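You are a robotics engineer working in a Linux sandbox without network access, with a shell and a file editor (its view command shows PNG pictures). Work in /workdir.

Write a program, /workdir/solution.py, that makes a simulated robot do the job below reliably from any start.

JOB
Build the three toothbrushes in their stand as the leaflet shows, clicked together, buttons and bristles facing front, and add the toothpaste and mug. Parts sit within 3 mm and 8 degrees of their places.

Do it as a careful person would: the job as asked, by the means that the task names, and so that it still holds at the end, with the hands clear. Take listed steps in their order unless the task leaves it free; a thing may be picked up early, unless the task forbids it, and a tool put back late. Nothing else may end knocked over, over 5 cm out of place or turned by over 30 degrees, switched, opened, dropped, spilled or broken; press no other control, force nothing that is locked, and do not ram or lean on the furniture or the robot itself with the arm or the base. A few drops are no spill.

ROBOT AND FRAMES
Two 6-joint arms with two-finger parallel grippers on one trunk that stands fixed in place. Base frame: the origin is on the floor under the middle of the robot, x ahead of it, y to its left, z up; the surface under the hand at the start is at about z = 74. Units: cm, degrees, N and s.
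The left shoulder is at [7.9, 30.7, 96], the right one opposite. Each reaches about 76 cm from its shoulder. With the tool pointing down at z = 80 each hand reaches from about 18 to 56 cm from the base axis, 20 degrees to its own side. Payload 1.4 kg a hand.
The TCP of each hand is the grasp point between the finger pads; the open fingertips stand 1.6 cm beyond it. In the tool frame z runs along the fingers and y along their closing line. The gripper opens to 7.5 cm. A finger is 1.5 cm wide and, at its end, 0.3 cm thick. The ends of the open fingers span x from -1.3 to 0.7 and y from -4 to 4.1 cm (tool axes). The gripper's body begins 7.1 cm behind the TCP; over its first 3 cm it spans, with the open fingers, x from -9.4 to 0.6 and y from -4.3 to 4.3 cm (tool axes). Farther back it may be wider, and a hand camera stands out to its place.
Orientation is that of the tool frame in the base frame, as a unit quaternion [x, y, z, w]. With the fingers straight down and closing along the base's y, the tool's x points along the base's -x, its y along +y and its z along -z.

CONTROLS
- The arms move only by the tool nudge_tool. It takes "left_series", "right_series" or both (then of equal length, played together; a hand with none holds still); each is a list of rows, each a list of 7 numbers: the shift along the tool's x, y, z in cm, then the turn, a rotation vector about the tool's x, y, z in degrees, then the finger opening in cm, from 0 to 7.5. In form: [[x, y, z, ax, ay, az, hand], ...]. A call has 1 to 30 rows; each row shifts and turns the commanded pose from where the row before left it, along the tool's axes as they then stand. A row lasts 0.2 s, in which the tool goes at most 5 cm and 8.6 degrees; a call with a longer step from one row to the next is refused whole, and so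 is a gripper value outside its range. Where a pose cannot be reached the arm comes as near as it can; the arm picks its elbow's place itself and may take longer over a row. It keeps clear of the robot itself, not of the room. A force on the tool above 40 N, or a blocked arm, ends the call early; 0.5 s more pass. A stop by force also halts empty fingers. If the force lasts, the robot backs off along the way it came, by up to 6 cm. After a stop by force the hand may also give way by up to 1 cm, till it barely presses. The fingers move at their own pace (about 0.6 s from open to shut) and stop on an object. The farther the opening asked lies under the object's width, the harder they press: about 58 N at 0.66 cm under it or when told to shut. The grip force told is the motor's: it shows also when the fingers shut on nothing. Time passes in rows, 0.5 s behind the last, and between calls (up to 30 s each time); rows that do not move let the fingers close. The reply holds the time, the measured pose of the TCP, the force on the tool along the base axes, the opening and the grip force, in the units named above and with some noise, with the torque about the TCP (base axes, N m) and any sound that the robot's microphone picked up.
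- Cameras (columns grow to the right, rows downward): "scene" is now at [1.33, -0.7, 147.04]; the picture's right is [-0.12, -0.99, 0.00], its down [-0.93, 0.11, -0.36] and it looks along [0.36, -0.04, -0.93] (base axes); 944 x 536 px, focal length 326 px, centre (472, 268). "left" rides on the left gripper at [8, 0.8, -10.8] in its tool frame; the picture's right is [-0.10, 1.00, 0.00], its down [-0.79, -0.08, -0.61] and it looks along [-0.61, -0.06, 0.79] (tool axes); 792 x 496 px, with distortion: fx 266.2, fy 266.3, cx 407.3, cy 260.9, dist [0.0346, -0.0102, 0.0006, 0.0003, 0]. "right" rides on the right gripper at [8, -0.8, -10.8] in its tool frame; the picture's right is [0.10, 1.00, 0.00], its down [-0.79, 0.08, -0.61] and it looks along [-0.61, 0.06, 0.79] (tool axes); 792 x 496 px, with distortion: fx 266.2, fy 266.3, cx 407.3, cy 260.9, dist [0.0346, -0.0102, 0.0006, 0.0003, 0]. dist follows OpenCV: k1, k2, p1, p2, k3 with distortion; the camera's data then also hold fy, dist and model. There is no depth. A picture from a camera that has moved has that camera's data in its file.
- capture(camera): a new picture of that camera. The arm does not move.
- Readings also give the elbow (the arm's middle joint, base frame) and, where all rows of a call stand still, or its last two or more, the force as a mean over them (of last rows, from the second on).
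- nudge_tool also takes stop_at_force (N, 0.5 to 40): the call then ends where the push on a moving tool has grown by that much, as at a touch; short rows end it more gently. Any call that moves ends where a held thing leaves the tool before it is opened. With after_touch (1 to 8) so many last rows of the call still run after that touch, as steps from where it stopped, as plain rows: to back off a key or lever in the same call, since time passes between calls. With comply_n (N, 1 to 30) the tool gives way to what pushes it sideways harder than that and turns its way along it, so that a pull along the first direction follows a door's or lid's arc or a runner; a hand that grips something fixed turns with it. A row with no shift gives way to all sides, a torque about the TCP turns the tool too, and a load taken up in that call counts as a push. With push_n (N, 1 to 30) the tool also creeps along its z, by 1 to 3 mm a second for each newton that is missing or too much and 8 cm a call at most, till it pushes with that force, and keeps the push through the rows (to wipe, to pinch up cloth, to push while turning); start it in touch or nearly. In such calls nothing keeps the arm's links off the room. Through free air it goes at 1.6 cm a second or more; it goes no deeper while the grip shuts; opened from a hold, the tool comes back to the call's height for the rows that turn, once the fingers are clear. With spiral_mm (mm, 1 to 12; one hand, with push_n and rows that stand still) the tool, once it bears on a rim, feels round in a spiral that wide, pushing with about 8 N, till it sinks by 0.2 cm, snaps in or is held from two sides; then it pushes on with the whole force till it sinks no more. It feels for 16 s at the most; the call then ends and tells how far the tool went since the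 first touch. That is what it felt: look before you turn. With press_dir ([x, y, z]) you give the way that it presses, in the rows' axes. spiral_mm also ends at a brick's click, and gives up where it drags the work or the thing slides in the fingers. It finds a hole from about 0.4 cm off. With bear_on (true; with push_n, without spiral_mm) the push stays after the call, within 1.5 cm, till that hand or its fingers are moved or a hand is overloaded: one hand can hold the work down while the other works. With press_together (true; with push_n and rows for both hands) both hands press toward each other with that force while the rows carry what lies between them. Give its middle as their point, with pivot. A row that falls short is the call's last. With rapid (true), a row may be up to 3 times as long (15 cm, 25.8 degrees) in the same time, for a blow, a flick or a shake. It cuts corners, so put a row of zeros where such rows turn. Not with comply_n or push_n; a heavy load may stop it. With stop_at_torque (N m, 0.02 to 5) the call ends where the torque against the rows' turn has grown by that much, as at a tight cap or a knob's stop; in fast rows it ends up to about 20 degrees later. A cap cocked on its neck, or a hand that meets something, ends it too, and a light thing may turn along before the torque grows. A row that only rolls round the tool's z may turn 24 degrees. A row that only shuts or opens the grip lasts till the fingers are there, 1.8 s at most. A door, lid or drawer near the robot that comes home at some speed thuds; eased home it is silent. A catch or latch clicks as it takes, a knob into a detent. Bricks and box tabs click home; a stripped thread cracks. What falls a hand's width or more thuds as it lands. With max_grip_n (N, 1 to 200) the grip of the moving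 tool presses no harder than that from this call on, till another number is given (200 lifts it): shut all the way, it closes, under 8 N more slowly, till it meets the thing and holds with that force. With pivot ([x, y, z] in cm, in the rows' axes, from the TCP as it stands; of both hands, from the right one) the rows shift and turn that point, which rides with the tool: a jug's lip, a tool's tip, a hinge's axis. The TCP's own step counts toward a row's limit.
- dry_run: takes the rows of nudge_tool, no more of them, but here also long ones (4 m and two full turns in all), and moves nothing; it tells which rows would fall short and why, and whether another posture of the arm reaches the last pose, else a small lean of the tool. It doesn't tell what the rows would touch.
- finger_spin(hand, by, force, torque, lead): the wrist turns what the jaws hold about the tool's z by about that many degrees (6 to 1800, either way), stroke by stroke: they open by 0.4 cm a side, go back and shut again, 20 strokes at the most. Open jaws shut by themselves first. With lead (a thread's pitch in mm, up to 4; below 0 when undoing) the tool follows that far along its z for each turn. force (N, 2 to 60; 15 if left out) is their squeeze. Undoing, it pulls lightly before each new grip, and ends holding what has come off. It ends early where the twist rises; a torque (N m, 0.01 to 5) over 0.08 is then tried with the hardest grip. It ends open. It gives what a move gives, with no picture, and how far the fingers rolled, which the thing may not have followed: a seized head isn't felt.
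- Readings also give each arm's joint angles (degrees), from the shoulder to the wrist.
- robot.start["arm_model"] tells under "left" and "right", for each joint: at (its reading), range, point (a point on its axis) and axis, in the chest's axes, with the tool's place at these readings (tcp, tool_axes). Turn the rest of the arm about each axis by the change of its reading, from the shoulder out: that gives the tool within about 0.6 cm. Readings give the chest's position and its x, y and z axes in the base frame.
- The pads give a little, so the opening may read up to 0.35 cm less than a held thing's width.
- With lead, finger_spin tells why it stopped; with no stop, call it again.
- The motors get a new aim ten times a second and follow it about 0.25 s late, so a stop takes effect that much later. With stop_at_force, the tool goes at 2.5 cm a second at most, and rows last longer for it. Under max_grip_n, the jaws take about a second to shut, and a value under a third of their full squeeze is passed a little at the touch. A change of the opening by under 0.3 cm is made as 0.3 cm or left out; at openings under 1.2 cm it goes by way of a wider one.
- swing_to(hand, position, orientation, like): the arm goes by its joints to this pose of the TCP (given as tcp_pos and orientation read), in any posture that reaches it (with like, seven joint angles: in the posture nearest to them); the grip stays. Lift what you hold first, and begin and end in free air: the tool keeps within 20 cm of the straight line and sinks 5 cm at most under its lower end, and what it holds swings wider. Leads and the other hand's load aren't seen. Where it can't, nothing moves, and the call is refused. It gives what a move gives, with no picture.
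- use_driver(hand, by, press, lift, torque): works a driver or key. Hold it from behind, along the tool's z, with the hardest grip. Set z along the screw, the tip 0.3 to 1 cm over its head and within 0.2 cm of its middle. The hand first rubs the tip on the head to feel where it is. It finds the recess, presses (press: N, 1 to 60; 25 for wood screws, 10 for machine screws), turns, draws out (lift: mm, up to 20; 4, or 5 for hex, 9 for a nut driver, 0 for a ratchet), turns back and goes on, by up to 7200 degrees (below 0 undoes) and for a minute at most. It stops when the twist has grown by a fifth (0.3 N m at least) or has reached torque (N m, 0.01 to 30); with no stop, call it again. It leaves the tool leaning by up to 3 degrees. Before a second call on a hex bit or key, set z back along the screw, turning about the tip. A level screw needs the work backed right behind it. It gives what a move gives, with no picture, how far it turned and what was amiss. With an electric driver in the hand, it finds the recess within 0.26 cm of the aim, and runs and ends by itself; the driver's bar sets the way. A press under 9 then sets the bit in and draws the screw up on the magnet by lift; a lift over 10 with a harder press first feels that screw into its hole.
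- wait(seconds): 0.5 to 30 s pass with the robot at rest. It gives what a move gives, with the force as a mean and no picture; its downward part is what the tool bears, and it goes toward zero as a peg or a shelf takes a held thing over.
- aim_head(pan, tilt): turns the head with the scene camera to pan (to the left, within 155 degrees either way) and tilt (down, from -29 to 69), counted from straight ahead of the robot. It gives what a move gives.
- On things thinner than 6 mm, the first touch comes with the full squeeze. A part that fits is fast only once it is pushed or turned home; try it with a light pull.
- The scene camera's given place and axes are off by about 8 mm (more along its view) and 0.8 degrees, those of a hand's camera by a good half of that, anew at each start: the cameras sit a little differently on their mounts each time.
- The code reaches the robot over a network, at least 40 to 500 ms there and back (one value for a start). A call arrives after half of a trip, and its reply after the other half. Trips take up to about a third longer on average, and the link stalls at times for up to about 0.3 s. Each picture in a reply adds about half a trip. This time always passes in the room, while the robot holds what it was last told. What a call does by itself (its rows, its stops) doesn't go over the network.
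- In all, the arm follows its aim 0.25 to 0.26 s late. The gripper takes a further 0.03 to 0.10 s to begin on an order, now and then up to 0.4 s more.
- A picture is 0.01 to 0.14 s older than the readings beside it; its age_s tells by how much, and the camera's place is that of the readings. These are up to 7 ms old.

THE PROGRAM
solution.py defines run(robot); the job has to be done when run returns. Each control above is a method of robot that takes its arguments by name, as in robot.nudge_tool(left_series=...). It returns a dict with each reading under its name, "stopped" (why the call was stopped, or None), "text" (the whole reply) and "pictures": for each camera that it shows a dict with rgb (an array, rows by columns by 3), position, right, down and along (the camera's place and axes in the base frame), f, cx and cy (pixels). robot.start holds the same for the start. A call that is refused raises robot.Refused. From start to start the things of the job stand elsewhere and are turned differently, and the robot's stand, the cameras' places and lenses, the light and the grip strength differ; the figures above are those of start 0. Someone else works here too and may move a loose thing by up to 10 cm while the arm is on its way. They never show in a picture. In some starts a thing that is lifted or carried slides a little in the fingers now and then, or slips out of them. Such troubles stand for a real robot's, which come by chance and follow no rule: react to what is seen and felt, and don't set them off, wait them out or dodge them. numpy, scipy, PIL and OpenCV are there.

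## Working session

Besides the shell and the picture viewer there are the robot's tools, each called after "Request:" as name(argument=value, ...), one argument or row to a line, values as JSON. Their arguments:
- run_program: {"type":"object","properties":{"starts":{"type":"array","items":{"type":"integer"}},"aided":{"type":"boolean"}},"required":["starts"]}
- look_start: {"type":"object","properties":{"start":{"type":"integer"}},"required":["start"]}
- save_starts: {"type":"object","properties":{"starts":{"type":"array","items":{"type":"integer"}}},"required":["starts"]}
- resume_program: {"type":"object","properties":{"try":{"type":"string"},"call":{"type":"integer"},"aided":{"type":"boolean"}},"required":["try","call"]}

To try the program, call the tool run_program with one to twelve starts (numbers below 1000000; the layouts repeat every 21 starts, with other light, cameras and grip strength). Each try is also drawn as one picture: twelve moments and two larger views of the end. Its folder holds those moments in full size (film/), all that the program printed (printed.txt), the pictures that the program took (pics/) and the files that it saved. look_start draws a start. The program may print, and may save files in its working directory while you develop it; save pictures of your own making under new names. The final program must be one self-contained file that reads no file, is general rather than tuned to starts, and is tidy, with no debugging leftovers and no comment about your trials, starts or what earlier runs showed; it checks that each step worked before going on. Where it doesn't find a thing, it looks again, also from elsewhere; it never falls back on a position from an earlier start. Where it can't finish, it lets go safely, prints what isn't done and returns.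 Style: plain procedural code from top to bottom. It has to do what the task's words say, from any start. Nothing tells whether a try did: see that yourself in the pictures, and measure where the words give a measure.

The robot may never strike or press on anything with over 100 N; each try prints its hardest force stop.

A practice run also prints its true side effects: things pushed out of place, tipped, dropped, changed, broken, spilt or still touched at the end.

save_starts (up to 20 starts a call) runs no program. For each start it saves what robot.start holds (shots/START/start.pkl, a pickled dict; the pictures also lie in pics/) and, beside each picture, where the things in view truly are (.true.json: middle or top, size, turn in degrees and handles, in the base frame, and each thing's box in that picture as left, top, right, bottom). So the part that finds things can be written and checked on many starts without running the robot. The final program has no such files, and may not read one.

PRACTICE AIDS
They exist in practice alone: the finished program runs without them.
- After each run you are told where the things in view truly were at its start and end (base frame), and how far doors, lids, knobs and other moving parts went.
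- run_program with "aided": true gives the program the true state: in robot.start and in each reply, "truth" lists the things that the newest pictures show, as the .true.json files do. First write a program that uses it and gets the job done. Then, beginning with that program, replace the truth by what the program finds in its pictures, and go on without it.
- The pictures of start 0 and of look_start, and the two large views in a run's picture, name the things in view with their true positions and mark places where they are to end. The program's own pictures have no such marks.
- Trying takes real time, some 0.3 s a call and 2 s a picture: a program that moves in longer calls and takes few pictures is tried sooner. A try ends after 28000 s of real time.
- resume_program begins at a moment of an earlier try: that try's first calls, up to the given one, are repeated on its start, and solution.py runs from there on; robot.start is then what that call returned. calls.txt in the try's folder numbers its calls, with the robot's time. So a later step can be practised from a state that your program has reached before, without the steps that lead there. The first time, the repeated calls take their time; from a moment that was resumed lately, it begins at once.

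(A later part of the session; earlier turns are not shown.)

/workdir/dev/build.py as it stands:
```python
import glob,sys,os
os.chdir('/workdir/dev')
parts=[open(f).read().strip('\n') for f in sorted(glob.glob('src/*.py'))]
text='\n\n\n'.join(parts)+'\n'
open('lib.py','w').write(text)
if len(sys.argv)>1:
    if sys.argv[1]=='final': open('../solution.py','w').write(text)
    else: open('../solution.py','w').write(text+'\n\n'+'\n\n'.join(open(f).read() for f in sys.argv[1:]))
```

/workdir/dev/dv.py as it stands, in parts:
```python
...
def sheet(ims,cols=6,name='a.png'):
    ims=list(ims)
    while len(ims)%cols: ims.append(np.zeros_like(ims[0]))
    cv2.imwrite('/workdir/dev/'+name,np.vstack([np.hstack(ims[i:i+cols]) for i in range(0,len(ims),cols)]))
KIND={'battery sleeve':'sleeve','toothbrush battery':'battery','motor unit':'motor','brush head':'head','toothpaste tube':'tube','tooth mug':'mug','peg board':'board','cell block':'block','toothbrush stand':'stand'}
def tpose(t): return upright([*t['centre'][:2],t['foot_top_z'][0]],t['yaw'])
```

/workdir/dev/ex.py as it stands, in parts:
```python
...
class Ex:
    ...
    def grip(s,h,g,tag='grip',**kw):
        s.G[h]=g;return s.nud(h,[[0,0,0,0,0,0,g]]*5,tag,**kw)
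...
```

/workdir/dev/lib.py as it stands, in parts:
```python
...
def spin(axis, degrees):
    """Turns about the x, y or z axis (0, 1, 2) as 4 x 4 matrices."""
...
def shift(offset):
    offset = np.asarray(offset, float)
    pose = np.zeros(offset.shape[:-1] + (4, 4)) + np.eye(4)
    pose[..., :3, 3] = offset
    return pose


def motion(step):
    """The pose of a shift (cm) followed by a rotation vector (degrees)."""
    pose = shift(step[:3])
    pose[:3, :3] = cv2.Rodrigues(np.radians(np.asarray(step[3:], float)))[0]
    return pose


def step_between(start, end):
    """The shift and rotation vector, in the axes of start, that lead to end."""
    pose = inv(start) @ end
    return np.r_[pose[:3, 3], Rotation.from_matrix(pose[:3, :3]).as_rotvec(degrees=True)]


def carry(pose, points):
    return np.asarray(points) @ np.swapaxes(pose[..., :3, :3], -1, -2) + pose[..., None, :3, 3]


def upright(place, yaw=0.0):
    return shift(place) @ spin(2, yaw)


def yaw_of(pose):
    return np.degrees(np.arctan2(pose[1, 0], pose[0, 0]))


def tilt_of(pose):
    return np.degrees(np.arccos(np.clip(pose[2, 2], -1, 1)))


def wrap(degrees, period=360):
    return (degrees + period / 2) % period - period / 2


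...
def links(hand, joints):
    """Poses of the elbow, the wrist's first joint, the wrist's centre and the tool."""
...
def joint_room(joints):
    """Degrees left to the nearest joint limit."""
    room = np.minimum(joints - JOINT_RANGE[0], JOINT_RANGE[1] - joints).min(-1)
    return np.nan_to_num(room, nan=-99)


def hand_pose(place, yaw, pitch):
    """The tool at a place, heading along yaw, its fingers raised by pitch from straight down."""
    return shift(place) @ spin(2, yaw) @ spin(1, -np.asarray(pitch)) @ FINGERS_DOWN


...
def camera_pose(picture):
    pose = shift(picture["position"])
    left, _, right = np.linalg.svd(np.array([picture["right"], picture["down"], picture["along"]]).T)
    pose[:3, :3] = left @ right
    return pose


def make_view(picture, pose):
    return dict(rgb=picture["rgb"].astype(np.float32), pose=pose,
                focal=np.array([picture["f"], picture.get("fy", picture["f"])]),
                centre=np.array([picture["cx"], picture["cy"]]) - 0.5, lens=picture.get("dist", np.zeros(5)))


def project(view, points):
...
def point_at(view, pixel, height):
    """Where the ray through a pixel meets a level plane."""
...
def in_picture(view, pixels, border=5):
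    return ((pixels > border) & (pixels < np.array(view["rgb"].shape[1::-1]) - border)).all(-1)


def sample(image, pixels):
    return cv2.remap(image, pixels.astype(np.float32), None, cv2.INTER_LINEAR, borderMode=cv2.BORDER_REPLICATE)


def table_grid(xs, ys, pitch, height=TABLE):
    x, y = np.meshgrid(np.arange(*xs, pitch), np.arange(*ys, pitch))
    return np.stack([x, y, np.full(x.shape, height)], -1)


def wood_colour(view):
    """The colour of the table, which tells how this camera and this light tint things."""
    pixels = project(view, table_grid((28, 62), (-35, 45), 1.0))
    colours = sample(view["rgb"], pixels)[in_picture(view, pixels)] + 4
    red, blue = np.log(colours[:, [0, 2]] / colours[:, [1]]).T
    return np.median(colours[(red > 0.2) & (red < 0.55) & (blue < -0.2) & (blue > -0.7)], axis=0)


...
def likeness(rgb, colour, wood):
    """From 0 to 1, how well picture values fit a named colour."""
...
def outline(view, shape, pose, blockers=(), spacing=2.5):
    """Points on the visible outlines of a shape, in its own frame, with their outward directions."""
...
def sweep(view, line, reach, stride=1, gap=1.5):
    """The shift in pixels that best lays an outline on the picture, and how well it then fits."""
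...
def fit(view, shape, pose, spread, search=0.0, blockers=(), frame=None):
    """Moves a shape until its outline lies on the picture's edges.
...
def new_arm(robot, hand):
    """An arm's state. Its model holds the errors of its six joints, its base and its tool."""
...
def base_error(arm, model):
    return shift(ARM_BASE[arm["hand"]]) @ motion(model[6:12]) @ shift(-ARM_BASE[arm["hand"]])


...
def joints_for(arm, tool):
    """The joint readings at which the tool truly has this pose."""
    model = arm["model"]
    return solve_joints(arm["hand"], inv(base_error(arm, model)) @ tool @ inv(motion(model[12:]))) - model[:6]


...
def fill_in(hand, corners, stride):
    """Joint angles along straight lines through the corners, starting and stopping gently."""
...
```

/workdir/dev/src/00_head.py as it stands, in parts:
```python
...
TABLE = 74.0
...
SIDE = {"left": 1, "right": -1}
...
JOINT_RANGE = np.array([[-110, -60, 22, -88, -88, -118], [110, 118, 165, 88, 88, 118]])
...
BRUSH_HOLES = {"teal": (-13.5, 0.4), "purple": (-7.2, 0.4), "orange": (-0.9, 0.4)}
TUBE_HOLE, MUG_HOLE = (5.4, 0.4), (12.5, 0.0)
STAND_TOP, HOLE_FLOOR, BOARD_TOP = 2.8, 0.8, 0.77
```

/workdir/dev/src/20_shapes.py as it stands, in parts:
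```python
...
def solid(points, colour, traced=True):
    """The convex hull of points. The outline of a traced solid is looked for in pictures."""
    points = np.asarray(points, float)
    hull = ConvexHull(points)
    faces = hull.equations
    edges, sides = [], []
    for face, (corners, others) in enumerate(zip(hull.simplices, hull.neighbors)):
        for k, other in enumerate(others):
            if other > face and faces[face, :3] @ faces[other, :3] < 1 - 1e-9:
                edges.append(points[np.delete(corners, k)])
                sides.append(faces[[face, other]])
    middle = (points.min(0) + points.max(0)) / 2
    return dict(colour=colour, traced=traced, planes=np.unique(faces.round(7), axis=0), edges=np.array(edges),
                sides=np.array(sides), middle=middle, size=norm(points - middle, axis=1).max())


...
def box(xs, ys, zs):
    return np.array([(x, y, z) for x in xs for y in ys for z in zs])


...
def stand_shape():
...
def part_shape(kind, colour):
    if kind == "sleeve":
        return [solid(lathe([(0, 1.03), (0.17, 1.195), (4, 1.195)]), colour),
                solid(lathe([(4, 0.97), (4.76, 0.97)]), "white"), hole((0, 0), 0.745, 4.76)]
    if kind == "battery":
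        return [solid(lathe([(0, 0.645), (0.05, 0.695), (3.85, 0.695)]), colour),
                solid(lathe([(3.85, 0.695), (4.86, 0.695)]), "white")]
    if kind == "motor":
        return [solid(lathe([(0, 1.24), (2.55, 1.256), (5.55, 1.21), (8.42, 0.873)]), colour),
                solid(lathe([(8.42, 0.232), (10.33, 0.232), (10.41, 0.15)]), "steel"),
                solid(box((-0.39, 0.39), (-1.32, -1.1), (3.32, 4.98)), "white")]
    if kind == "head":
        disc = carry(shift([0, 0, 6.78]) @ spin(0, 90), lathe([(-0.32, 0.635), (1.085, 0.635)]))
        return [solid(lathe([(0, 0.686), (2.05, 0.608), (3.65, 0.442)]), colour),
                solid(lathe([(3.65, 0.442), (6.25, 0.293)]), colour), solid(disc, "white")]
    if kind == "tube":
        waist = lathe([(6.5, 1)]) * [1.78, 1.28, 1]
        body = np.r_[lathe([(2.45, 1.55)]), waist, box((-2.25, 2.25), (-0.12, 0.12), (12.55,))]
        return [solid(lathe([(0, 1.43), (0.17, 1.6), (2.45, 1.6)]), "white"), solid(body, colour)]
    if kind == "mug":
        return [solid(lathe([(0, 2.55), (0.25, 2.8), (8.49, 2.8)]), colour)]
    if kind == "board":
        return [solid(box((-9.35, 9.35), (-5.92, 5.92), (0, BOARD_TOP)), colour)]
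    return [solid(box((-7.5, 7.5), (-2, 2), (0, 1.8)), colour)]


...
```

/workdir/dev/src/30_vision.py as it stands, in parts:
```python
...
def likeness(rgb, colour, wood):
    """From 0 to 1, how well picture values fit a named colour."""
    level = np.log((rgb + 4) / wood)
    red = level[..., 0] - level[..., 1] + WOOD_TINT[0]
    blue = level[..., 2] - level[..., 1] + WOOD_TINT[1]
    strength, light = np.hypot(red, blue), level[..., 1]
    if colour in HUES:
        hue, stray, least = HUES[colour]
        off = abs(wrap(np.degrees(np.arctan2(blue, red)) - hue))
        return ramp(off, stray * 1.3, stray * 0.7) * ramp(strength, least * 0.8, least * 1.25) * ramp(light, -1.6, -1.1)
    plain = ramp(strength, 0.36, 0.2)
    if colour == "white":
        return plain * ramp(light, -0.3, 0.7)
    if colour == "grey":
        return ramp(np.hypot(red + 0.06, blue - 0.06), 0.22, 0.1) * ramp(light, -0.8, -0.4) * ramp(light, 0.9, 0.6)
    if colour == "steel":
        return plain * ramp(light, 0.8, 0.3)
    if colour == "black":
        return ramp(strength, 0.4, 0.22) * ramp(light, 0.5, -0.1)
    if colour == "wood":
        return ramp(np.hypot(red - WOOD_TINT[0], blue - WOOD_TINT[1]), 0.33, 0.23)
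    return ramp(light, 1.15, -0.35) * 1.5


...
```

```bash
cd /workdir/dev; cat > src/50_scene.py <<'EOF'
# ---------------------------------------------------------------- finding things

def new_thing(kind, colour, pose=None):
    shape = stand_shape() if kind == "stand" else part_shape(kind, colour)
    return dict(kind=kind, colour=colour, shape=shape, pose=pose, placed=False)


def others(world, *left_out):
    """The things whose place is known, but for some."""
    return [thing for thing in world["things"]
            if thing["pose"] is not None and not any(thing is other for other in left_out)]


def as_blockers(things):
    return [(thing["pose"], thing["shape"]) for thing in things]


def match_patches(view, patches, height, yaws):
    """The pose on the table at which a pattern of (colour, x range, y range, weight) fits best."""
    grid = table_grid((10, 105), (-80, 80), 0.5, height)
    rgb = sample(view["rgb"], project(view, grid))
    charts = {colour: likeness(rgb, colour, view["wood"]).astype(np.float32) for colour, *_ in patches}
    best = (-1, None)
    for yaw in yaws:
        x, y, _ = np.moveaxis(carry(spin(2, -yaw), table_grid((-28, 28.1), (-28, 28.1), 0.5)), -1, 0)
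        kernels = dict.fromkeys(charts, 0)
        for colour, xs, ys, weight in patches:
            inside = (x > xs[0]) & (x < xs[1]) & (y > ys[0]) & (y < ys[1])
            kernels[colour] = kernels[colour] + weight * inside / inside.sum()
        score = sum(cv2.filter2D(charts[colour], -1, kernels[colour], borderType=cv2.BORDER_CONSTANT)
                    for colour in charts)
        if score.max() > best[0]:
            best = (score.max(), upright([*grid.reshape(-1, 3)[score.argmax(), :2], TABLE], yaw))
    return best


def find_slab(view, thing):
    """Finds the stand, the peg board or the cell block by its colour and the wood around it."""
    x, y, height, _ = SIZES[thing["kind"]]
    patches = [(thing["colour"], (-x, x), (-y, y), 0.6), ("wood", (-x, x), (y + 1, y + 3), 0.1),
               ("wood", (-x, x), (-y - 3, -y - 1), 0.1), ("wood", (x + 1, x + 3), (-y, y), 0.1),
               ("wood", (-x - 3, -x - 1), (-y, y), 0.1)]
    score, pose = match_patches(view, patches, TABLE + height, range(0, 180, 4))
    fits = [fit(view, thing["shape"], pose @ spin(2, turn), [1.5, 1.5, 0.02, 0.02, 0.02, 3], 1.5) for turn in (0, 180)]
    best = max(fits, key=lambda result: result["share"])
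    return best["pose"] if score > 0.55 else None


def find_leaflet(view):
    patches = [("white", (-20, 20), (0, 9), 0.5), ("wood", (-20, 20), (-2.5, 0), 0.3),
               ("wood", (-25, -22), (-1, 3), 0.1), ("wood", (22, 25), (-1, 3), 0.1)]
    score, pose = match_patches(view, patches, TABLE, range(-130, -49, 2))
    return pose if score > 0.6 else None


def find_table(view):
    """The corners (x, y) of the table's top."""
    grid = table_grid((10, 115), (-100, 100), 0.5)
    pixels = project(view, grid)
    wood = (likeness(sample(view["rgb"], pixels), "wood", view["wood"]) > 0.5) & in_picture(view, pixels)
    wood = cv2.morphologyEx(wood.astype(np.uint8), cv2.MORPH_OPEN, np.ones((7, 7)))
    labels = cv2.connectedComponents(wood)[1]
    middle = labels[(abs(grid[..., 1]) < 45) & (labels > 0)]
    return np.percentile(grid[labels == np.bincount(middle).argmax()][:, :2], [0.5, 99.5], axis=0)


def on_table(world, places, margin):
    """Whether places lie that far inside the table's edge and not behind the leaflet."""
    places = np.asarray(places)
    inside = ((places[..., :2] > world["table"][0] + margin) & (places[..., :2] < world["table"][1] - margin)).all(-1)
    if world["leaflet"]["pose"] is not None:
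        local = carry(inv(world["leaflet"]["pose"]), places.reshape(-1, 3)).reshape(places.shape)
        inside &= (abs(local[..., 0]) > 21 + margin + 0.25 * local[..., 1]) | (local[..., 1] < -margin)
    return inside


def colour_along(view, pose, heights, colour):
    """How well a colour is seen along a pose's axis."""
    pixels = project(view, carry(pose, np.outer(np.linspace(*heights, 8), [0, 0, 1])))
    return likeness(sample(view["rgb"], pixels[None]), colour, view["wood"]).mean()


def find_pegged(world, view):
    """Finds which motor unit and which brush head stands on which peg of the board."""
    board = world["board"]["pose"]
    parts = [thing for thing in world["things"] if thing["kind"] in PEG_ROWS and thing.get("pegged", True)]
    options = []
    for turn in (0, 180):
        poses, total = [], 0
        for thing in parts:
            pegs = [board @ spin(2, turn) @ shift([x, PEG_ROWS[thing["kind"]], BOARD_TOP]) for x in (-6.5, 0, 6.5)]
            heights = (5, 8) if thing["kind"] == "motor" else (0.5, 3)
            scores = [colour_along(view, peg, heights, thing["colour"]) for peg in pegs]
            poses.append(pegs[np.argmax(scores)] if max(scores) > 0.15 else None)
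            total += max(scores)
        options.append((total, poses))
    for thing, pose in zip(parts, max(options, key=lambda option: option[0])[1]):
        thing["pose"] = pose


def lying(thing, place, heading):
    """The pose of a thing that lies on its side, its middle over a place and its top toward heading."""
    _, _, length, radius = SIZES[thing["kind"]]
    return upright([*place[:2], place[2] + radius], heading) @ spin(1, 90) @ shift([0, 0, -length / 2])


def patches_of(world, view, thing):
    """The middles of the patches of a thing's colour that no known thing accounts for."""
    mask = (likeness(view["rgb"], thing["colour"], view["wood"]) > 0.4).astype(np.uint8)
    for other in others(world, thing):
        for piece in other["shape"]:
            corners = carry(other["pose"], piece["points"])
            if piece["colour"] == thing["colour"] and (carry(inv(view["pose"]), corners)[:, 2] > 1).all():
                hull = cv2.convexHull(project(view, corners).round().astype(np.int32))
                cv2.fillConvexPoly(mask, hull, 0)
                cv2.polylines(mask, [hull], True, 0, 5)
    _, _, stats, middles = cv2.connectedComponentsWithStats(mask)
    order = [number for number in np.argsort(-stats[:, 4]) if number and stats[number, 4] >= 8]
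    return [middles[number] for number in order if on_table(world, point_at(view, middles[number], TABLE + 5), -2)][:6]


def find_loose(world, view, thing, blockers=()):
    """Looks for a part all over a picture, upright or on its side. Returns its pose or None."""
    blockers = [*blockers, *as_blockers(others(world, thing))]
    _, _, length, radius = SIZES[thing["kind"]]
    middle = thing["shape"][1 if thing["kind"] == "tube" else 0]["middle"][2]
    guesses = []
    for pixel in patches_of(world, view, thing):
        place = point_at(view, pixel, TABLE + middle) - [0, 0, middle]
        poses = [upright(place, yaw) for yaw in range(0, 360, 30 if thing["kind"] in TURN_PERIOD else 360)]
        place = point_at(view, pixel, TABLE + radius) - [0, 0, radius]
        poses += [lying(thing, place, heading) @ shift([0, 0, length / 2 - middle]) for heading in range(0, 360, 20)]
        for pose in poses:
            line = outline(view, thing["shape"], pose, blockers, 1.5)
            if len(line["points"]) >= 8 and on_table(world, pose[:3, 3], -1.5):
                reach = int(1.5 * view["focal"][0] / norm(place - view["pose"][:3, 3])) + 1
                score = sweep(view, line, reach, 1 + reach // 8, 1 + reach / 12)[1]
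                guesses.append((score * min(1, len(line["points"]) / 25) ** 0.5 + 0.08 * (tilt_of(pose) < 1), pose))
    if not guesses:
        return None
    score, pose = max(guesses, key=lambda guess: guess[0])
    thing["score"] = score
    if score < 0.3:
        return None
    level = shift(carry(pose, [[0, 0, middle]])[0])
    return fit(view, thing["shape"], pose, [1.5, 1.5, 0.02, 0.02, 0.02, 10], 1.5, blockers, level)["pose"]


def scene_view(world):
    picture = world["robot"].capture(camera="scene")["pictures"]["scene"]
    view = make_view(picture, world["scene_error"] @ camera_pose(picture))
    view["wood"] = wood_colour(view)
    return view


def first_survey(world, view):
    """Finds the table and everything on it."""
    stand = world["stand"]
    stand["pose"] = find_slab(view, stand)
    if stand["pose"] is None:
        return
    seen = fit(view, stand["shape"], stand["pose"], [1, 1, 1, 0.5, 0.5, 1], 0.5)["pose"]
    stand["pose"] = upright([*seen[:2, 3], TABLE], yaw_of(seen))
    world["scene_error"] = stand["pose"] @ inv(seen)
    view["pose"] = world["scene_error"] @ view["pose"]
    world["table"] = find_table(view)
    world["leaflet"]["pose"] = find_leaflet(view)
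    for name in ("board", "block"):
        world[name]["pose"] = find_slab(view, world[name])
    if world["board"]["pose"] is not None:
        find_pegged(world, view)
    for thing in world["parts"][::-1]:
        if thing["pose"] is None:
            thing["pose"] = find_loose(world, view, thing)


def new_world(robot):
    parts = [new_thing(kind, "green" if kind == "battery" else colour) | dict(hole=colour)
             for kind in ("sleeve", "battery", "motor", "head") for colour in BRUSH_HOLES]
    parts += [new_thing("mug", "yellow"), new_thing("tube", "blue")]
    fixed = dict(stand=new_thing("stand", "white"), board=new_thing("board", "grey"),
                 block=new_thing("block", "grey"), leaflet=new_thing("leaflet", "white"))
    return dict(fixed, robot=robot, parts=parts, things=[*fixed.values(), *parts], scene_error=np.eye(4))
EOF
python3 - <<'EOF'
s=open('src/00_head.py').read()
s+='''PEG_ROWS = {"motor": 3.5, "head": -3.5}
TURN_PERIOD = {"motor": 360, "head": 360, "tube": 180}

# Each thing as a rounded box: half its length and width without the rounding, its height, the rounding.
SIZES = {"stand": (17, 4.25, 2.8, 0), "board": (9.35, 5.92, 0.8, 0), "block": (7.5, 2, 1.8, 0),
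         "sleeve": (0, 0, 4.8, 1.2), "battery": (0, 0, 4.9, 0.7), "motor": (0, 0, 10.4, 1.25),
         "head": (0, 0.3, 7.5, 0.7), "mug": (0, 0, 8.5, 2.8), "tube": (0.7, 0, 12.6, 1.6)}
'''
open('src/00_head.py','w').write(s)
s=open('src/20_shapes.py').read()
s=s.replace('return dict(colour=colour, traced=traced, planes=np.unique(faces.round(7), axis=0), edges=np.array(edges),\n                sides=np.array(sides), middle=middle, size=norm(points - middle, axis=1).max())','return dict(colour=colour, traced=traced, points=points[hull.vertices], planes=np.unique(faces.round(7), axis=0),\n                edges=np.array(edges), sides=np.array(sides), middle=middle, size=norm(points - middle, axis=1).max())')
s=s.replace('''    if kind == "board":
        return [solid(box((-9.35, 9.35), (-5.92, 5.92), (0, BOARD_TOP)), colour)]
    return [solid(box((-7.5, 7.5), (-2, 2), (0, 1.8)), colour)]
''','''    if kind == "leaflet":
        return [solid(np.r_[box((-21, 21), (0, 12), (0,)), box((-21, 21), (8, 12), (29,))], colour)]
    x, y, height, _ = SIZES[kind]
    return [solid(box((-x, x), (-y, y), (0, height)), colour)]
''')
open('src/20_shapes.py','w').write(s)
EOF
cat > t18.py <<'EOF'
from dv import *
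import warnings;warnings.simplefilter('ignore')
ims=[]
files=sorted(glob.glob('../runs/*/scene.pkl'))
if len(sys.argv)>1: files=[f for f in files if any(a in f for a in sys.argv[1:])]
for f in files:
    D=pickle.load(open(f,'rb'));w=new_world(None);v=make_view(D['pic'],camera_pose(D['pic']));v['wood']=wood_colour(v)
    t0=time.time();first_survey(w,v);dt=time.time()-t0
    T=D['truth'];ts=[t for t in T if t['name']=='toothbrush stand'][0];G=tpose(ts)@inv(w['stand']['pose'])
    out=[]
    for t in w['things']:
        if t['kind'] in('stand','leaflet'): continue
        c=[x for x in T if KIND[x['name']]==t['kind']]
        if t['pose'] is None: out.append(t['kind'][:3]+':NONE');continue
        if not c: continue
        p=G@t['pose'];x=min(c,key=lambda x:norm(x['centre'][:2]-p[:2,3]));e=norm(x['centre'][:2]-p[:2,3])
        o=f"{t['kind'][:3]}:{e:.1f}"+(f"/{t['score']:.2f}" if 'score' in t else '')+('L' if tilt_of(p)>10 else '')
        if t['kind'] in('tube','board') or (t['kind'] in PEG_ROWS and t['colour']=='teal'): o+=f"y{wrap(yaw_of(p)-x['yaw'],TURN_PERIOD.get(t['kind'],180)):.0f}"
        out.append(o)
    print(f.split('/')[2],f'{dt:.1f}s',step_between(tpose(ts),w['stand']['pose'])[[0,1,5]],' '.join(out))
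    g=table_grid((10,110),(-80,80),0.3);im=sample(v['rgb'],project(v,g)).transpose(1,0,2)[::-1,::-1].astype(np.uint8)[:,:,::-1].copy()
    P=lambda p:(int((80-p[1])/.3),int((110-p[0])/.3))
    cv2.rectangle(im,P(w['table'][0]),P(w['table'][1]),(255,255,0))
    for t in w['things']:
        if t['pose'] is None: continue
        if t['kind']=='leaflet': cv2.line(im,*[P(p) for p in carry(t['pose'],[[-21,0,0],[21,0,0]])],(255,0,255),2)
        else: cv2.circle(im,P(t['pose'][:3,3]),3,(0,0,255),1)
    ims.append(im)
sheet(ims[:12],3)
EOF
python3 build.py; python3 t18.py
```

```text
010_start21 3.0s [-0.41 -0.12 -0.89] boa:0.5y1 sle:0.3/0.73 sle:0.2/0.83 sle:0.0/0.67 bat:0.2/0.83 bat:0.2/0.88 bat:0.2/0.95 mot:0.5y1 mot:0.6 mot:0.5 hea:0.8y1 hea:0.6 hea:0.7 mug:0.1/1.02 tub:0.4/0.96y6
010_start22 2.8s [ 1.06  0.55 -0.83] boa:0.5y0 sle:0.2/0.80 sle:0.3/0.82 sle:0.3/0.77 bat:0.2/0.71 bat:0.1/0.79 bat:0.1/0.97 mot:0.6y0 mot:0.5 mot:0.5 hea:0.7y0 hea:0.7 hea:0.7 mug:0.2/1.00 tub:0.2/0.75y1
010_start23 2.9s [ 2.17 -0.07 -0.85] sle:0.1/0.74 sle:0.1/0.82 sle:0.0/0.73 bat:0.0/0.91 bat:0.0/0.92 bat:0.1/0.98 mot:0.3y-0 mot:0.3 mot:0.2 hea:0.4y-0 hea:0.5 hea:0.4 mug:0.1/1.00 tub:0.1/0.77y10
010_start24 3.1s [-0.23  0.82  1.01] boa:0.5y-0 sle:0.1/0.78 sle:0.4/0.78 sle:0.2/0.66 bat:0.2/0.73 bat:0.3/0.80 bat:0.1/0.96 mot:0.5y-0 mot:0.5 mot:0.5 hea:0.7y-0 hea:0.7 hea:0.7 mug:0.2/0.79 tub:0.4/0.89y9
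010_start25 2.9s [ 0.56 -0.49  0.68] sle:0.3/0.64 sle:0.0/0.67 sle:0.2/0.80 bat:0.2/0.88 bat:0.2/0.90 bat:0.3/0.97 mot:0.2y-0 mot:0.2 mot:0.3 hea:0.3y-0 hea:0.4 hea:0.3 mug:0.2/0.98 tub:0.2/0.77y-4
010_start26 3.0s [ 1.11 -0.44  0.08] sle:0.1/0.75 sle:0.0/0.78 sle:0.0/0.79 bat:0.0/0.78 bat:0.1/0.83 bat:0.1/0.93 mot:0.3y-0 mot:0.4 mot:0.3 hea:0.5y-0 hea:0.6 hea:0.5 mug:0.1/0.91 tub:0.2/1.00y-1
010_start27 2.7s [ 1.5   1.71 -1.37] boa:0.5y1 sle:0.1/0.77 sle:0.2/0.86 sle:0.2/0.80 bat:0.3/0.74 bat:0.4/0.82 bat:0.3/0.88 mot:0.5y1 mot:0.5 mot:0.3 hea:0.7y1 hea:0.6 hea:0.6 mug:0.2/0.99 tub:0.3/1.03y-1
010_start28 2.9s [1.3  0.4  0.13] boa:0.2y-0 sle:0.2/0.77 sle:0.3/0.74 sle:0.1/0.66 bat:0.0/0.73 bat:0.1/0.84 bat:0.1/0.90 mot:0.2y-0 mot:0.2 mot:0.2 hea:0.4y-0 hea:0.4 hea:0.4 mug:0.1/0.89 tub:0.2/0.97y2
010_start29 2.7s [ 1.02 -0.57 -0.53] sle:0.1/0.83 sle:0.1/0.78 sle:0.3/0.81 bat:NONE bat:0.0/0.91 bat:0.3/0.92 mot:0.2y-1 mot:0.2 mot:0.1 hea:0.1y-1 hea:0.1 hea:0.1 mug:0.2/0.93 tub:0.2/1.03y1
010_start30 2.9s [ 0.34 -0.09  0.95] boa:0.2y1 sle:0.1/0.65 sle:0.0/0.86 sle:0.1/0.84 bat:0.0/0.77 bat:0.1/0.87 bat:0.1/0.88 mot:0.2y1 mot:0.3 mot:0.1 hea:0.4y1 hea:0.3 hea:0.4 mug:0.0/1.05 tub:0.1/0.92y-4
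010_start31 2.9s [ 0.94 -0.7   0.66] boa:0.4y-0 sle:0.0/0.87 sle:0.1/0.88 sle:0.1/0.81 bat:0.1/0.92 bat:0.1/0.94 bat:0.1/0.94 mot:0.4y-0 mot:0.3 mot:0.3 hea:0.5y-0 hea:0.4 hea:0.4 mug:0.1/1.00 tub:0.1/0.95y1
```

View /workdir/dev/a.png

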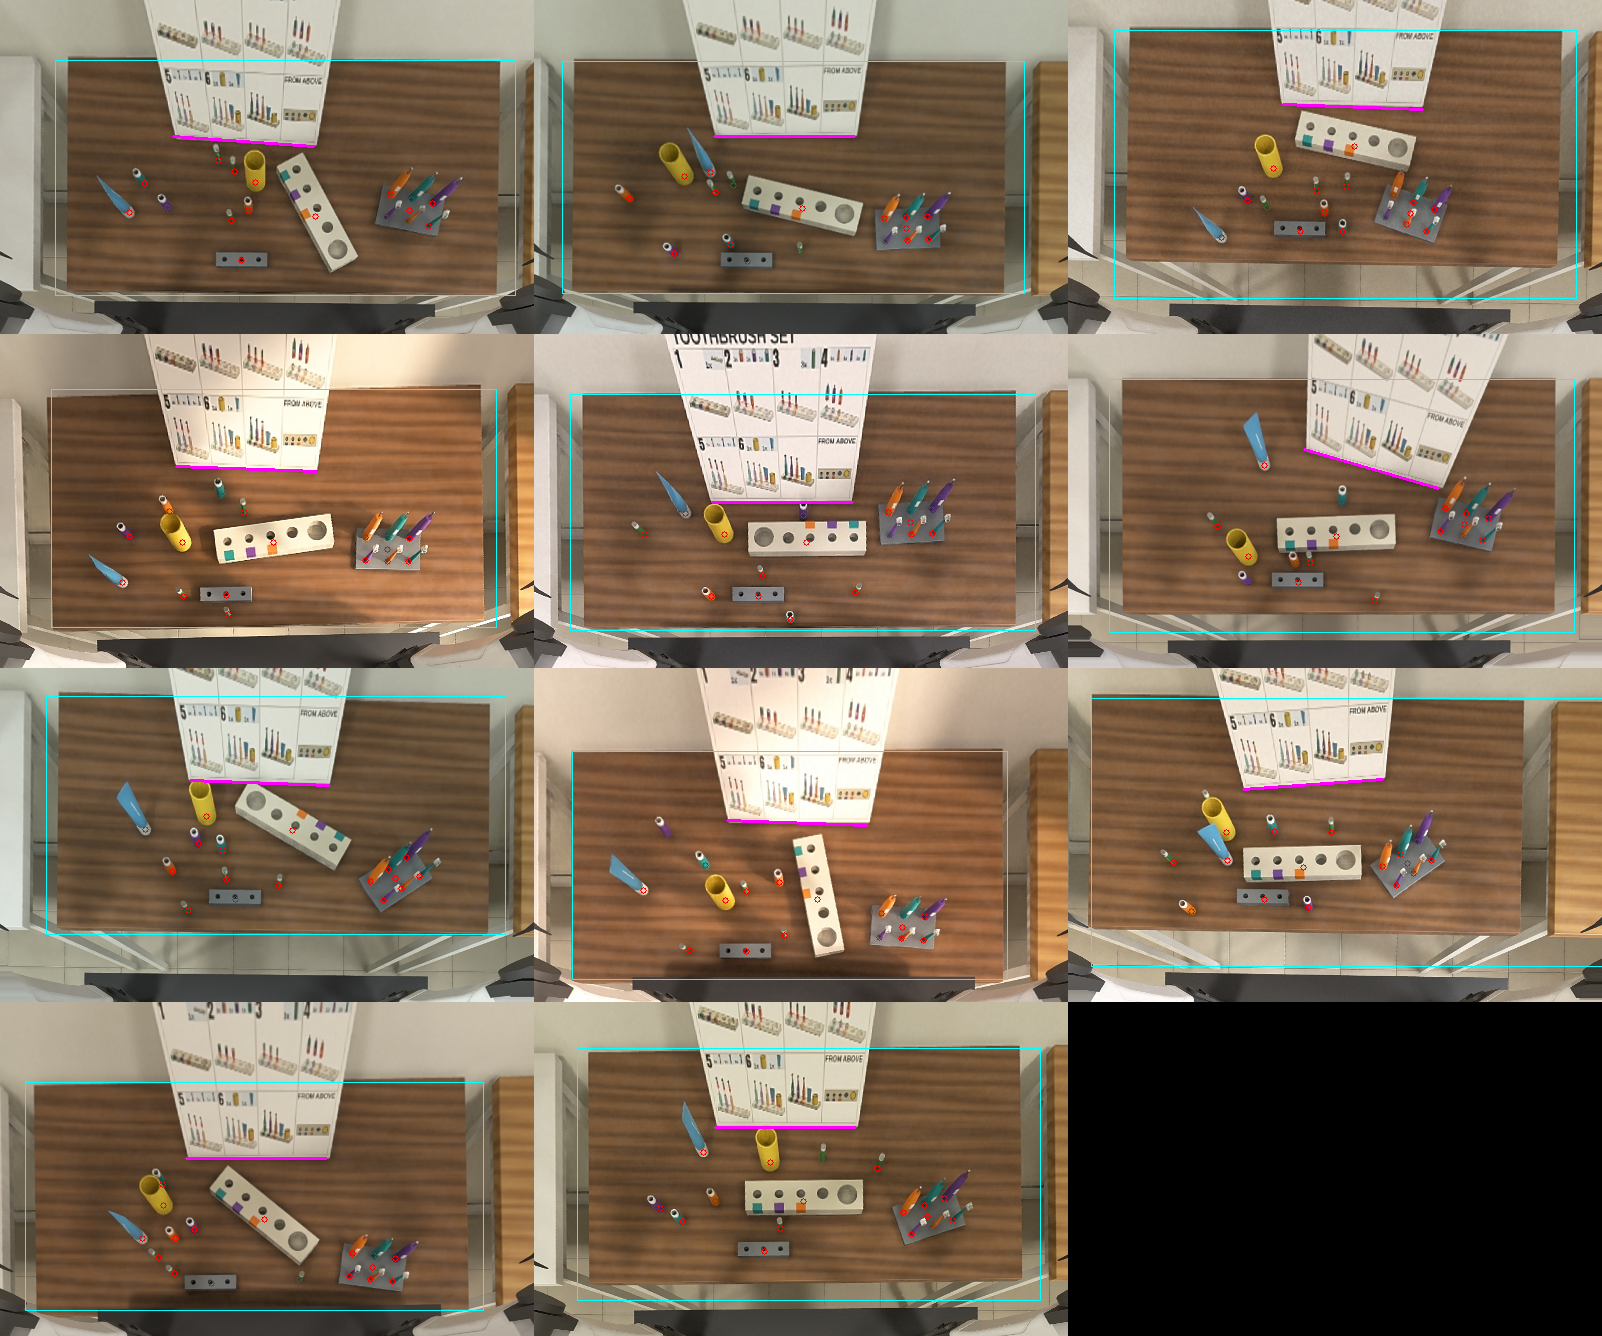

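```bash
cd /workdir/dev; sed -i 's/return ramp(np.hypot(red - WOOD_TINT\[0\], blue - WOOD_TINT\[1\]), 0.33, 0.23)/return ramp(np.hypot(red - WOOD_TINT[0], (blue - WOOD_TINT[1]) \/ 2), 0.17, 0.11)/' src/30_vision.py; python3 build.py; cat > t19.py <<'EOF'
from dv import *
import warnings;warnings.simplefilter('ignore')
for f in sorted(glob.glob('../runs/*/scene.pkl')):
    D=pickle.load(open(f,'rb'));w=new_world(None);v=make_view(D['pic'],camera_pose(D['pic']));v['wood']=wood_colour(v)
    first_survey(w,v);L=w['leaflet']['pose'];sh=[solid(box((-21,21),(0,.1),(0,29.7)),'white')]
    rs=[fit(v,sh,L@spin(0,-a),[1,1,.1,8,.3,2],1) for a in(10,20,30,40)];r=max(rs,key=lambda r:r['share'])
    print(f[8:20],w['table'].ravel(),np.diff(w['table'],axis=0),L[:2,3],round(r['share'],2),step_between(L,r['pose']),sum(t['pose'] is None for t in w['things']))
EOF
python3 t19.py
```

```text
010_start21/ [ 22.5 -69.   91.5  59.5] [[ 69.  128.5]] [67.  6.] 0.56 [ -0.13   0.67  -0.24 -24.89  -0.03  -1.11] 0
010_start22/ [ 22.5 -60.5  91.5  68. ] [[ 69.  128.5]] [68.5  5. ] 0.57 [  0.68   0.95  -0.41 -24.31   0.32   1.38] 0
010_start23/ [ 31.  -67.  100.5  61.5] [[ 69.5 128.5]] [78.  -5.5] 0.55 [ -0.37   0.74  -0.28 -22.21   0.02   0.85] 0
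010_start24/ [ 22.5 -64.5  93.5  64.5] [[ 71. 129.]] [69.5  6.5] 0.64 [  0.42   0.3   -0.05 -26.76   0.35   0.28] 0
010_start25/ [ 22.5 -64.   92.   65. ] [[ 69.5 129. ]] [59.5  5.5] 0.64 [ -0.35   0.63  -0.26 -26.17   0.16   0.42] 0
010_start26/ [ 26.  -65.5  96.   63.5] [[ 70. 129.]] [ 69.5 -10.5] 0.59 [  1.41   0.32  -0.05 -25.65   0.21   1.24] 0
010_start27/ [ 30.5 -66.  101.   62. ] [[ 70.5 128. ]] [57.5 -5.5] 0.27 [ -0.44   0.51  -0.24 -30.53   0.58   2.67] 0
010_start28/ [ 17.  -60.   84.5  68.2] [[ 67.5 128.2]] [63.  1.] 0.62 [  0.46   1.12  -0.48 -24.91   0.08  -0.14] 0
010_start29/ [ 30.5 -56.  101.   73. ] [[ 70.5 129. ]] [75.   6.5] 0.69 [  0.47   0.49  -0.17 -26.59   0.15   0.82] 1
010_start30/ [ 17.5 -59.5  86.   69. ] [[ 68.5 128.5]] [62.5  3. ] 0.57 [  0.68   0.89  -0.34 -24.54  -0.06   0.25] 0
010_start31/ [ 26.  -65.5  95.5  63. ] [[ 69.5 128.5]] [72.5  4.5] 0.6 [  0.5    0.33  -0.11 -27.1   -0.03  -0.19] 0
```

```bash
cd /workdir/dev; python3 - <<'EOF'
s=open('src/50_scene.py').read()
s=s.replace('''def match_patches(view, patches, height, yaws):
    """The pose on the table at which a pattern of (colour, x range, y range, weight) fits best."""
    grid = table_grid((10, 105), (-80, 80), 0.5, height)
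    rgb = sample(view["rgb"], project(view, grid))
''','''def gap_to(thing, points):
    """How far points are from a thing; below 0 inside it."""
    x, y, height, radius = SIZES[thing["kind"]]
    local = (points - thing["pose"][:3, 3]) @ thing["pose"][:3, :3]
    beside = np.hypot(np.maximum(abs(local[..., 0]) - x, 0), np.maximum(abs(local[..., 1]) - y, 0)) - radius
    beyond = abs(local[..., 2] - height / 2) - height / 2
    return np.hypot(np.maximum(beside, 0), np.maximum(beyond, 0)) + np.minimum(np.maximum(beside, beyond), 0)


def match_patches(view, patches, height, yaws, known):
    """The pose on the table at which a pattern of (colour, x range, y range, weight) fits best."""
    grid = table_grid((10, 105), (-80, 80), 0.5, height)
    rgb = sample(view["rgb"], project(view, grid))
    for thing in known:
        rgb[gap_to(thing, grid) < 1.5] = view["wood"]
''')
s=s.replace('def find_slab(view, thing):','def find_slab(view, thing, known=()):').replace('range(0, 180, 4))','range(0, 180, 4), known)')
s=s.replace('def find_leaflet(view):','def find_leaflet(view, known):').replace('range(-130, -49, 2))\n    return pose if','range(-130, -49, 2), known)\n    return pose @ spin(0, -LEAFLET_LEAN) if')
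s=s.replace('find_leaflet(view)\n','find_leaflet(view, [stand])\n').replace('find_slab(view, world[name])','find_slab(view, world[name], [stand])')
s=s.replace('''        local = carry(inv(world["leaflet"]["pose"]), places.reshape(-1, 3)).reshape(places.shape)
''','''        foot = world["leaflet"]["pose"] @ spin(0, LEAFLET_LEAN)
        local = (places - foot[:3, 3]) @ foot[:3, :3]
''')
open('src/50_scene.py','w').write(s)
s=open('src/20_shapes.py').read()
s=s.replace('''    if kind == "leaflet":
        return [solid(np.r_[box((-21, 21), (0, 12), (0,)), box((-21, 21), (8, 12), (29,))], colour)]
''','')
open('src/20_shapes.py','w').write(s)
s=open('src/00_head.py').read()
s=s.replace('"tube": (0.7, 0, 12.6, 1.6)}','"tube": (0.7, 0, 12.6, 1.6),\n         "leaflet": (21.5, 0.2, 30, 0)}\nLEAFLET_LEAN = 24')
s+='''
# How each part is held: height of the grip over its foot, its width there, the grip's force.
GRIPS = {"sleeve": (3.7, 2.4, 200), "battery": (4.1, 1.4, 200), "motor": (5.4, 2.5, 200),
         "head": (2.9, 1.2, 200), "mug": (7.0, 5.6, 15), "tube": (11.0, 1.0, 8)}

# How each part goes in: height of its foot in the end, and how deep it is in by then.
SEATS = {"sleeve": (0.8, 2.0), "battery": (1.0, 4.56), "motor": (4.8, 1.1), "head": (13.25, 1.95),
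         "mug": (0.8, 2.0), "tube": (0.8, 2.0)}
'''
open('src/00_head.py','w').write(s)
EOF
cat > src/60_plan.py <<'EOF'
# ---------------------------------------------------------------- planning

def hand_balls(opening):
    """Balls (x, y, z, radius) that fill the hand and its camera, in the tool frame."""
    balls = []
    for z, back, thickness, count in ((1.3, -1.0, 0.6, 2), (0.4, -1.7, 0.6, 3), (-0.6, -2.5, 0.7, 3),
                                      (-1.8, -3.8, 1.2, 4), (-3.2, -5.2, 2.0, 4), (-4.7, -6.8, 2.5, 4),
                                      (-6.3, -8.5, 2.7, 5)):
        for share in np.linspace(0, 1, count):
            radius = max(thickness * (1 - 0.45 * share) / 2, 0.3)
            x = (0.55 - radius) * (1 - share) + (back + radius) * share
            balls += [(x, side * (opening / 2 + radius), z, radius) for side in (1, -1)]
    balls += [(x, y, -8.8, 1.9) for x in (-7.8, -5.5, -3.3, -1.0) for y in (-3.1, -1, 1, 3.1)]
    balls += [(-4.4, 0, z, 3.4) for z in (-12.5, -16, -19.5)]
    return np.array(balls + [(8, 0, -10.9, 2.3), (5.5, 0, -12, 1.6), (3, 0, -12.8, 1.5), (0.5, 0, -13, 1.5)])


def load_balls(arm):
    thing, held = arm["load"]
    x, y, length, radius = SIZES[thing["kind"]]
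    radius += max(x, y)
    heights = np.linspace(radius * 0.6, length - radius * 0.6, 7)
    return np.c_[carry(held, np.outer(heights, [0, 0, 1])), np.full(7, radius)]


def clearance(arm, joints, balls, things):
    """For each set of joint readings, how far the arm stays from the table and the things."""
    elbow, knuckle, wrist, tool = base_error(arm, arm["model"]) @ links(arm["hand"], joints + arm["model"][:6])
    limbs = [knuckle + share * (elbow - knuckle) for share in (0, 0.2, 0.4)] + [(knuckle + wrist) / 2]
    points = np.concatenate([carry(tool @ motion(arm["model"][12:]), balls[:, :3]),
                             np.stack(limbs, 1)[..., :3, 3]], axis=1)
    gaps = points[..., 2] - TABLE
    for thing in things:
        gaps = np.minimum(gaps, gap_to(thing, points))
    return (gaps - np.r_[balls[:, 3], [4.5] * 4]).min(1)


def raised(joints, degrees):
    """The arm swung up from the shoulder, the hand keeping its pitch as far as it can."""
    return np.clip(joints + degrees * np.array([0, -1, 0, 1, 0, 0]), JOINT_RANGE[0] + 2, JOINT_RANGE[1] - 2)


def route(world, arm, goal, opening):
    """The corners of the lowest way to a set of joint readings that keeps clear of everything."""
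    balls = hand_balls(max(opening, arm["width"]))
    things = others(world)
    if arm["load"]:
        balls, things = np.r_[balls, load_balls(arm)], others(world, arm["load"][0])
    lifts = (0, 4, 8, 13, 19, 26, 34, 44)
    best = (-np.inf, None)
    for first, last in sorted(((a, b) for a in lifts for b in lifts), key=sum):
        corners = [raised(arm["joints"], first), raised(goal, last), goal]
        path = np.r_[[arm["joints"]], fill_in(arm["hand"], [arm["joints"], *corners], 1.5)]
        gaps = clearance(arm, path, balls, things)
        places = links(arm["hand"], path)[3][:, :3, 3]
        wanted = np.minimum(gaps[0] + 0.3 * norm(places[:, :2] - places[0, :2], axis=1),
                            gaps[-1] + 0.3 * norm(places[:, :2] - places[-1, :2], axis=1))
        spare = (gaps - np.minimum(wanted, 3.0)).min()
        if spare > -0.4:
            return corners
        if spare > best[0]:
            best = (spare, corners)
    return best[1]


def grip_opening(kind, turn):
    """How wide the fingers open around a part when the hand comes at it from this turn."""
    if kind == "tube":
        return 3.0 + 3.0 * abs(np.sin(np.radians(turn)))
    return min(GRIPS[kind][1] + 1.8, 7.3)


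def grip_turns(kind):
    """The hand's headings, counted from a part's own x axis, from which the part can be held."""
    if kind == "tube":
        return np.array([0, 180, 80, 90, 100, -80, -90, -100])
    if kind == "head":
        return np.array([-90, 90])
    return np.arange(-180, 180, 15)


def grip_costs(world, thing, poses, turns, rise):
    """How awkward it is to hold a part at poses, by (pose, arm, turn, pitch); infinite if impossible."""
    height = GRIPS[thing["kind"]][0]
    tools = poses[:, None, None] @ hand_pose([0, 0, height], turns[:, None], PITCHES)
    openings = np.array([grip_opening(thing["kind"], turn) for turn in turns]).round()
    costs = np.full((len(poses), 2, len(turns), len(PITCHES)), np.inf)
    for number, arm in enumerate(world["arms"].values()):
        joints = joints_for(arm, tools)
        room = np.minimum(joint_room(joints), joint_room(joints_for(arm, shift([0, 0, rise]) @ tools)))
        gaps = np.full(room.shape, -1.0)
        for opening in set(openings):
            chosen = (room > 3) & (openings == opening)[:, None]
            gaps[chosen] = clearance(arm, joints[chosen], hand_balls(opening), others(world, thing))
        cost = (3 * np.maximum(1.5 - gaps, 0) ** 2 + 3 * np.maximum(1 - room / 16, 0) ** 2
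                + ((PITCHES - 20) / 28) ** 2 + (joints[..., 4] / 70) ** 2 + (joints[..., 5] / 130) ** 2)
        costs[:, number] = np.where(gaps > 0.1, cost, np.inf)
    return costs


def seat_of(world, thing, stand=None):
    """The pose in which a part is to end."""
    hole = {"mug": MUG_HOLE, "tube": TUBE_HOLE}.get(thing["kind"]) or BRUSH_HOLES[thing["hole"]]
    return (world["stand"]["pose"] if stand is None else stand) @ shift([*hole, SEATS[thing["kind"]][0]])


def free_spots(world, thing):
    """Places on the table where a part can be set down, well away from everything."""
    places = table_grid((26, 63), (-48, 49), 4.0).reshape(-1, 3)
    gaps = np.min([gap_to(other, places + [0, 0, 0.5]) for other in others(world, thing)], axis=0)
    return places[on_table(world, places, 6) & (gaps > SIZES[thing["kind"]][3] + 3.5)]


def plan_leg(world, thing):
    """The cheapest next carry of an upright part: to its seat, or to a spot for a new grip.

    Returns a dict with the arm, the hand's turn and pitch, the pose to go to and the cost, or None.
    """
    kind = thing["kind"]
    turns, seat = grip_turns(kind), seat_of(world, thing)
    spins = np.arange(0, 360, TURN_PERIOD.get(kind, 15))
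    take = grip_costs(world, thing, thing["pose"][None], turns, 4)[0]
    goals = seat @ spin(2, spins)
    lift = LET_GO.get(kind, 0)
    put = grip_costs(world, thing, shift([0, 0, lift]) @ goals, turns, SEATS[kind][1] - lift + 2)
    seats = len(goals)
    if (take + put).min() > RELAY_COST + 1 and len(free_spots(world, thing)):
        spots = upright(free_spots(world, thing)[:, None], np.arange(0, 360, 15)).reshape(-1, 4, 4)
        rest = grip_costs(world, thing, spots, turns, 4)
        onward = put.min(0)
        for _ in range(2):
            stay = (rest + onward).min((1, 2, 3), keepdims=True) + RELAY_COST
            onward = np.minimum(onward, (rest + stay).min(0))
        goals, put = np.r_[goals, spots], np.r_[put, rest + stay]
    total = take + put
    goal, arm, turn, pitch = np.unravel_index(total.argmin(), total.shape)
    if np.isinf(total.min()):
        return None
    return dict(arm=list(world["arms"].values())[arm], turn=turns[turn], pitch=PITCHES[pitch],
                goal=goals[goal], final=goal < seats, cost=total.min())
EOF
cat >> src/00_head.py <<'EOF'
LET_GO = {"sleeve": 0.4, "battery": 2.6}
PITCHES = np.array([0, 10, 20, 30, 37, 44, 50, 56, 62])
RELAY_COST = 5
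EOF
cat > t20.py <<'EOF'
from dv import *
import types,warnings;warnings.simplefilter('ignore')
def truth_world(s):
    S=pickle.load(open(f'../shots/{s}/start.pkl','rb'));R=types.SimpleNamespace(start=S);w=new_world(R);w['arms']={h:new_arm(R,h) for h in SIDE}
    f=[f for f in glob.glob('../runs/*/scene.pkl') if int(f.split('start')[1].split('/')[0])%21==s]
    if not f: return
    D=pickle.load(open(f[0],'rb'));v=make_view(D['pic'],camera_pose(D['pic']));v['wood']=wood_colour(v);first_survey(w,v)
    ts=[t for t in D['truth'] if t['name']=='toothbrush stand'][0];G=tpose(ts)@inv(w['stand']['pose'])
    for t in w['things']:
        if t['pose'] is not None: t['pose']=G@t['pose']
    for t in w['parts']:
        if t['pose'] is None: t['pose']=upright([68.4,37.8,74])
    return w
if __name__=='__main__':
  for s in map(int,sys.argv[1:]):
    w=truth_world(s)
    if w is None: continue
    out=[];t0=time.time()
    for kinds in(['sleeve'],['battery'],['motor'],['head'],['mug'],['tube']):
        todo=[t for t in w['parts'] if t['kind'] in kinds]
        for t in todo:
            o=t['kind'][:2]+':'
            for k in range(4):
                L=plan_leg(w,t)
                if L is None: o+='NONE';t['pose']=seat_of(w,t);break
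                o+=f"{L['arm']['hand'][0].upper()}{L['pitch']}";t['pose']=L['goal']
                if k==0: c=L['cost']
                if L['final']: o+=f'({c:.0f})';break
            out.append(o)
    print(s,f'{time.time()-t0:.0f}s',' '.join(out))
EOF
python3 build.py; timeout 550 python3 t20.py 0 1 2 3 4 5 6 7 8 9 10
```

```text
0 5s sl:L44(4) sl:L37(3) sl:R30(3) ba:L44(2) ba:R30(2) ba:L37(2) mo:R30(1) mo:R30(1) mo:R20(1) he:R20L50(11) he:R20L44(11) he:R20(5) mu:L30(0) tu:L44(3)
1 4s sl:L30(3) sl:L30(3) sl:L30(3) ba:L30(2) ba:L37(2) ba:L30(2) mo:R50(4) mo:R30(1) mo:R30(0) he:R20L30(10) he:R50(8) he:R30(5) mu:L30(1) tu:L44(3)
2 42s sl:L50(4) sl:L50(4) sl:R50(4) ba:L50(3) ba:L56(4) ba:R50(3) mo:L62(5) mo:R62(8) mo:R50(3) he:L56(8) he:L56(10) he:NONE mu:L20R37(6) tu:L20R50(8)
3 2s sl:L30(3) sl:L30(3) sl:L30(3) ba:R30(2) ba:L20(2) ba:L30(2) mo:R30(1) mo:R30(0) mo:R30(0) he:R37(5) he:R30(5) he:R30(5) mu:L37(1) tu:L44(3)
4 6s sl:R30(3) sl:L30(3) sl:L20(3) ba:R30(2) ba:R30(2) ba:L30(2) mo:R20(1) mo:R20(1) mo:R10(1) he:R20R20(11) he:R20L44(11) he:R20L30(10) mu:L20(0) tu:L30(1)
5 8s sl:R37(3) sl:L30(3) sl:L30(3) ba:L30(2) ba:L30(2) ba:L30(2) mo:R50(3) mo:R30(0) mo:R30(0) he:R56(8) he:R44(5) he:R30(5) mu:L37(1) tu:L62(9)
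6 21s sl:R44(3) sl:L56(6) sl:L50(5) ba:R30(2) ba:R30(2) ba:R30(2) mo:R20(0) mo:R20(0) mo:R30(3) he:R20R20(12) he:R20R37(12) he:R20R50(13) mu:L56(3) tu:L56(4)
7 9s sl:L30(3) sl:L30(3) sl:R30(3) ba:L30(2) ba:L20(2) ba:L20(2) mo:R30(1) mo:R20(1) mo:R20(0) he:R20L50(12) he:L44(7) he:R0(7) mu:L20(0) tu:L30(1)
8 20s sl:L30(3) sl:L30(3) sl:L30(3) ba:L56(4) ba:L37(2) ba:L30(2) mo:R30L20(6) mo:R50(3) mo:R37(1) he:R20L30(10) he:R20L30(10) he:R50(6) mu:L30(1) tu:L37(3)
9 30s sl:L20(3) sl:L30(3) sl:L30(3) ba:L30(2) ba:L20(2) ba:L30(2) mo:R20L20(6) mo:R30(1) mo:R20(0) he:R10L30(10) he:L44(6) he:R10L30(10) mu:L20(0) tu:L44(3)
10 7s sl:L30(3) sl:L30(3) sl:L30(3) ba:L30(2) ba:R37(2) ba:R30(2) mo:R50(3) mo:R30(1) mo:R30(1) he:R56(9) he:R44(6) he:R37(5) mu:L37(1) tu:L37R30(7)
```

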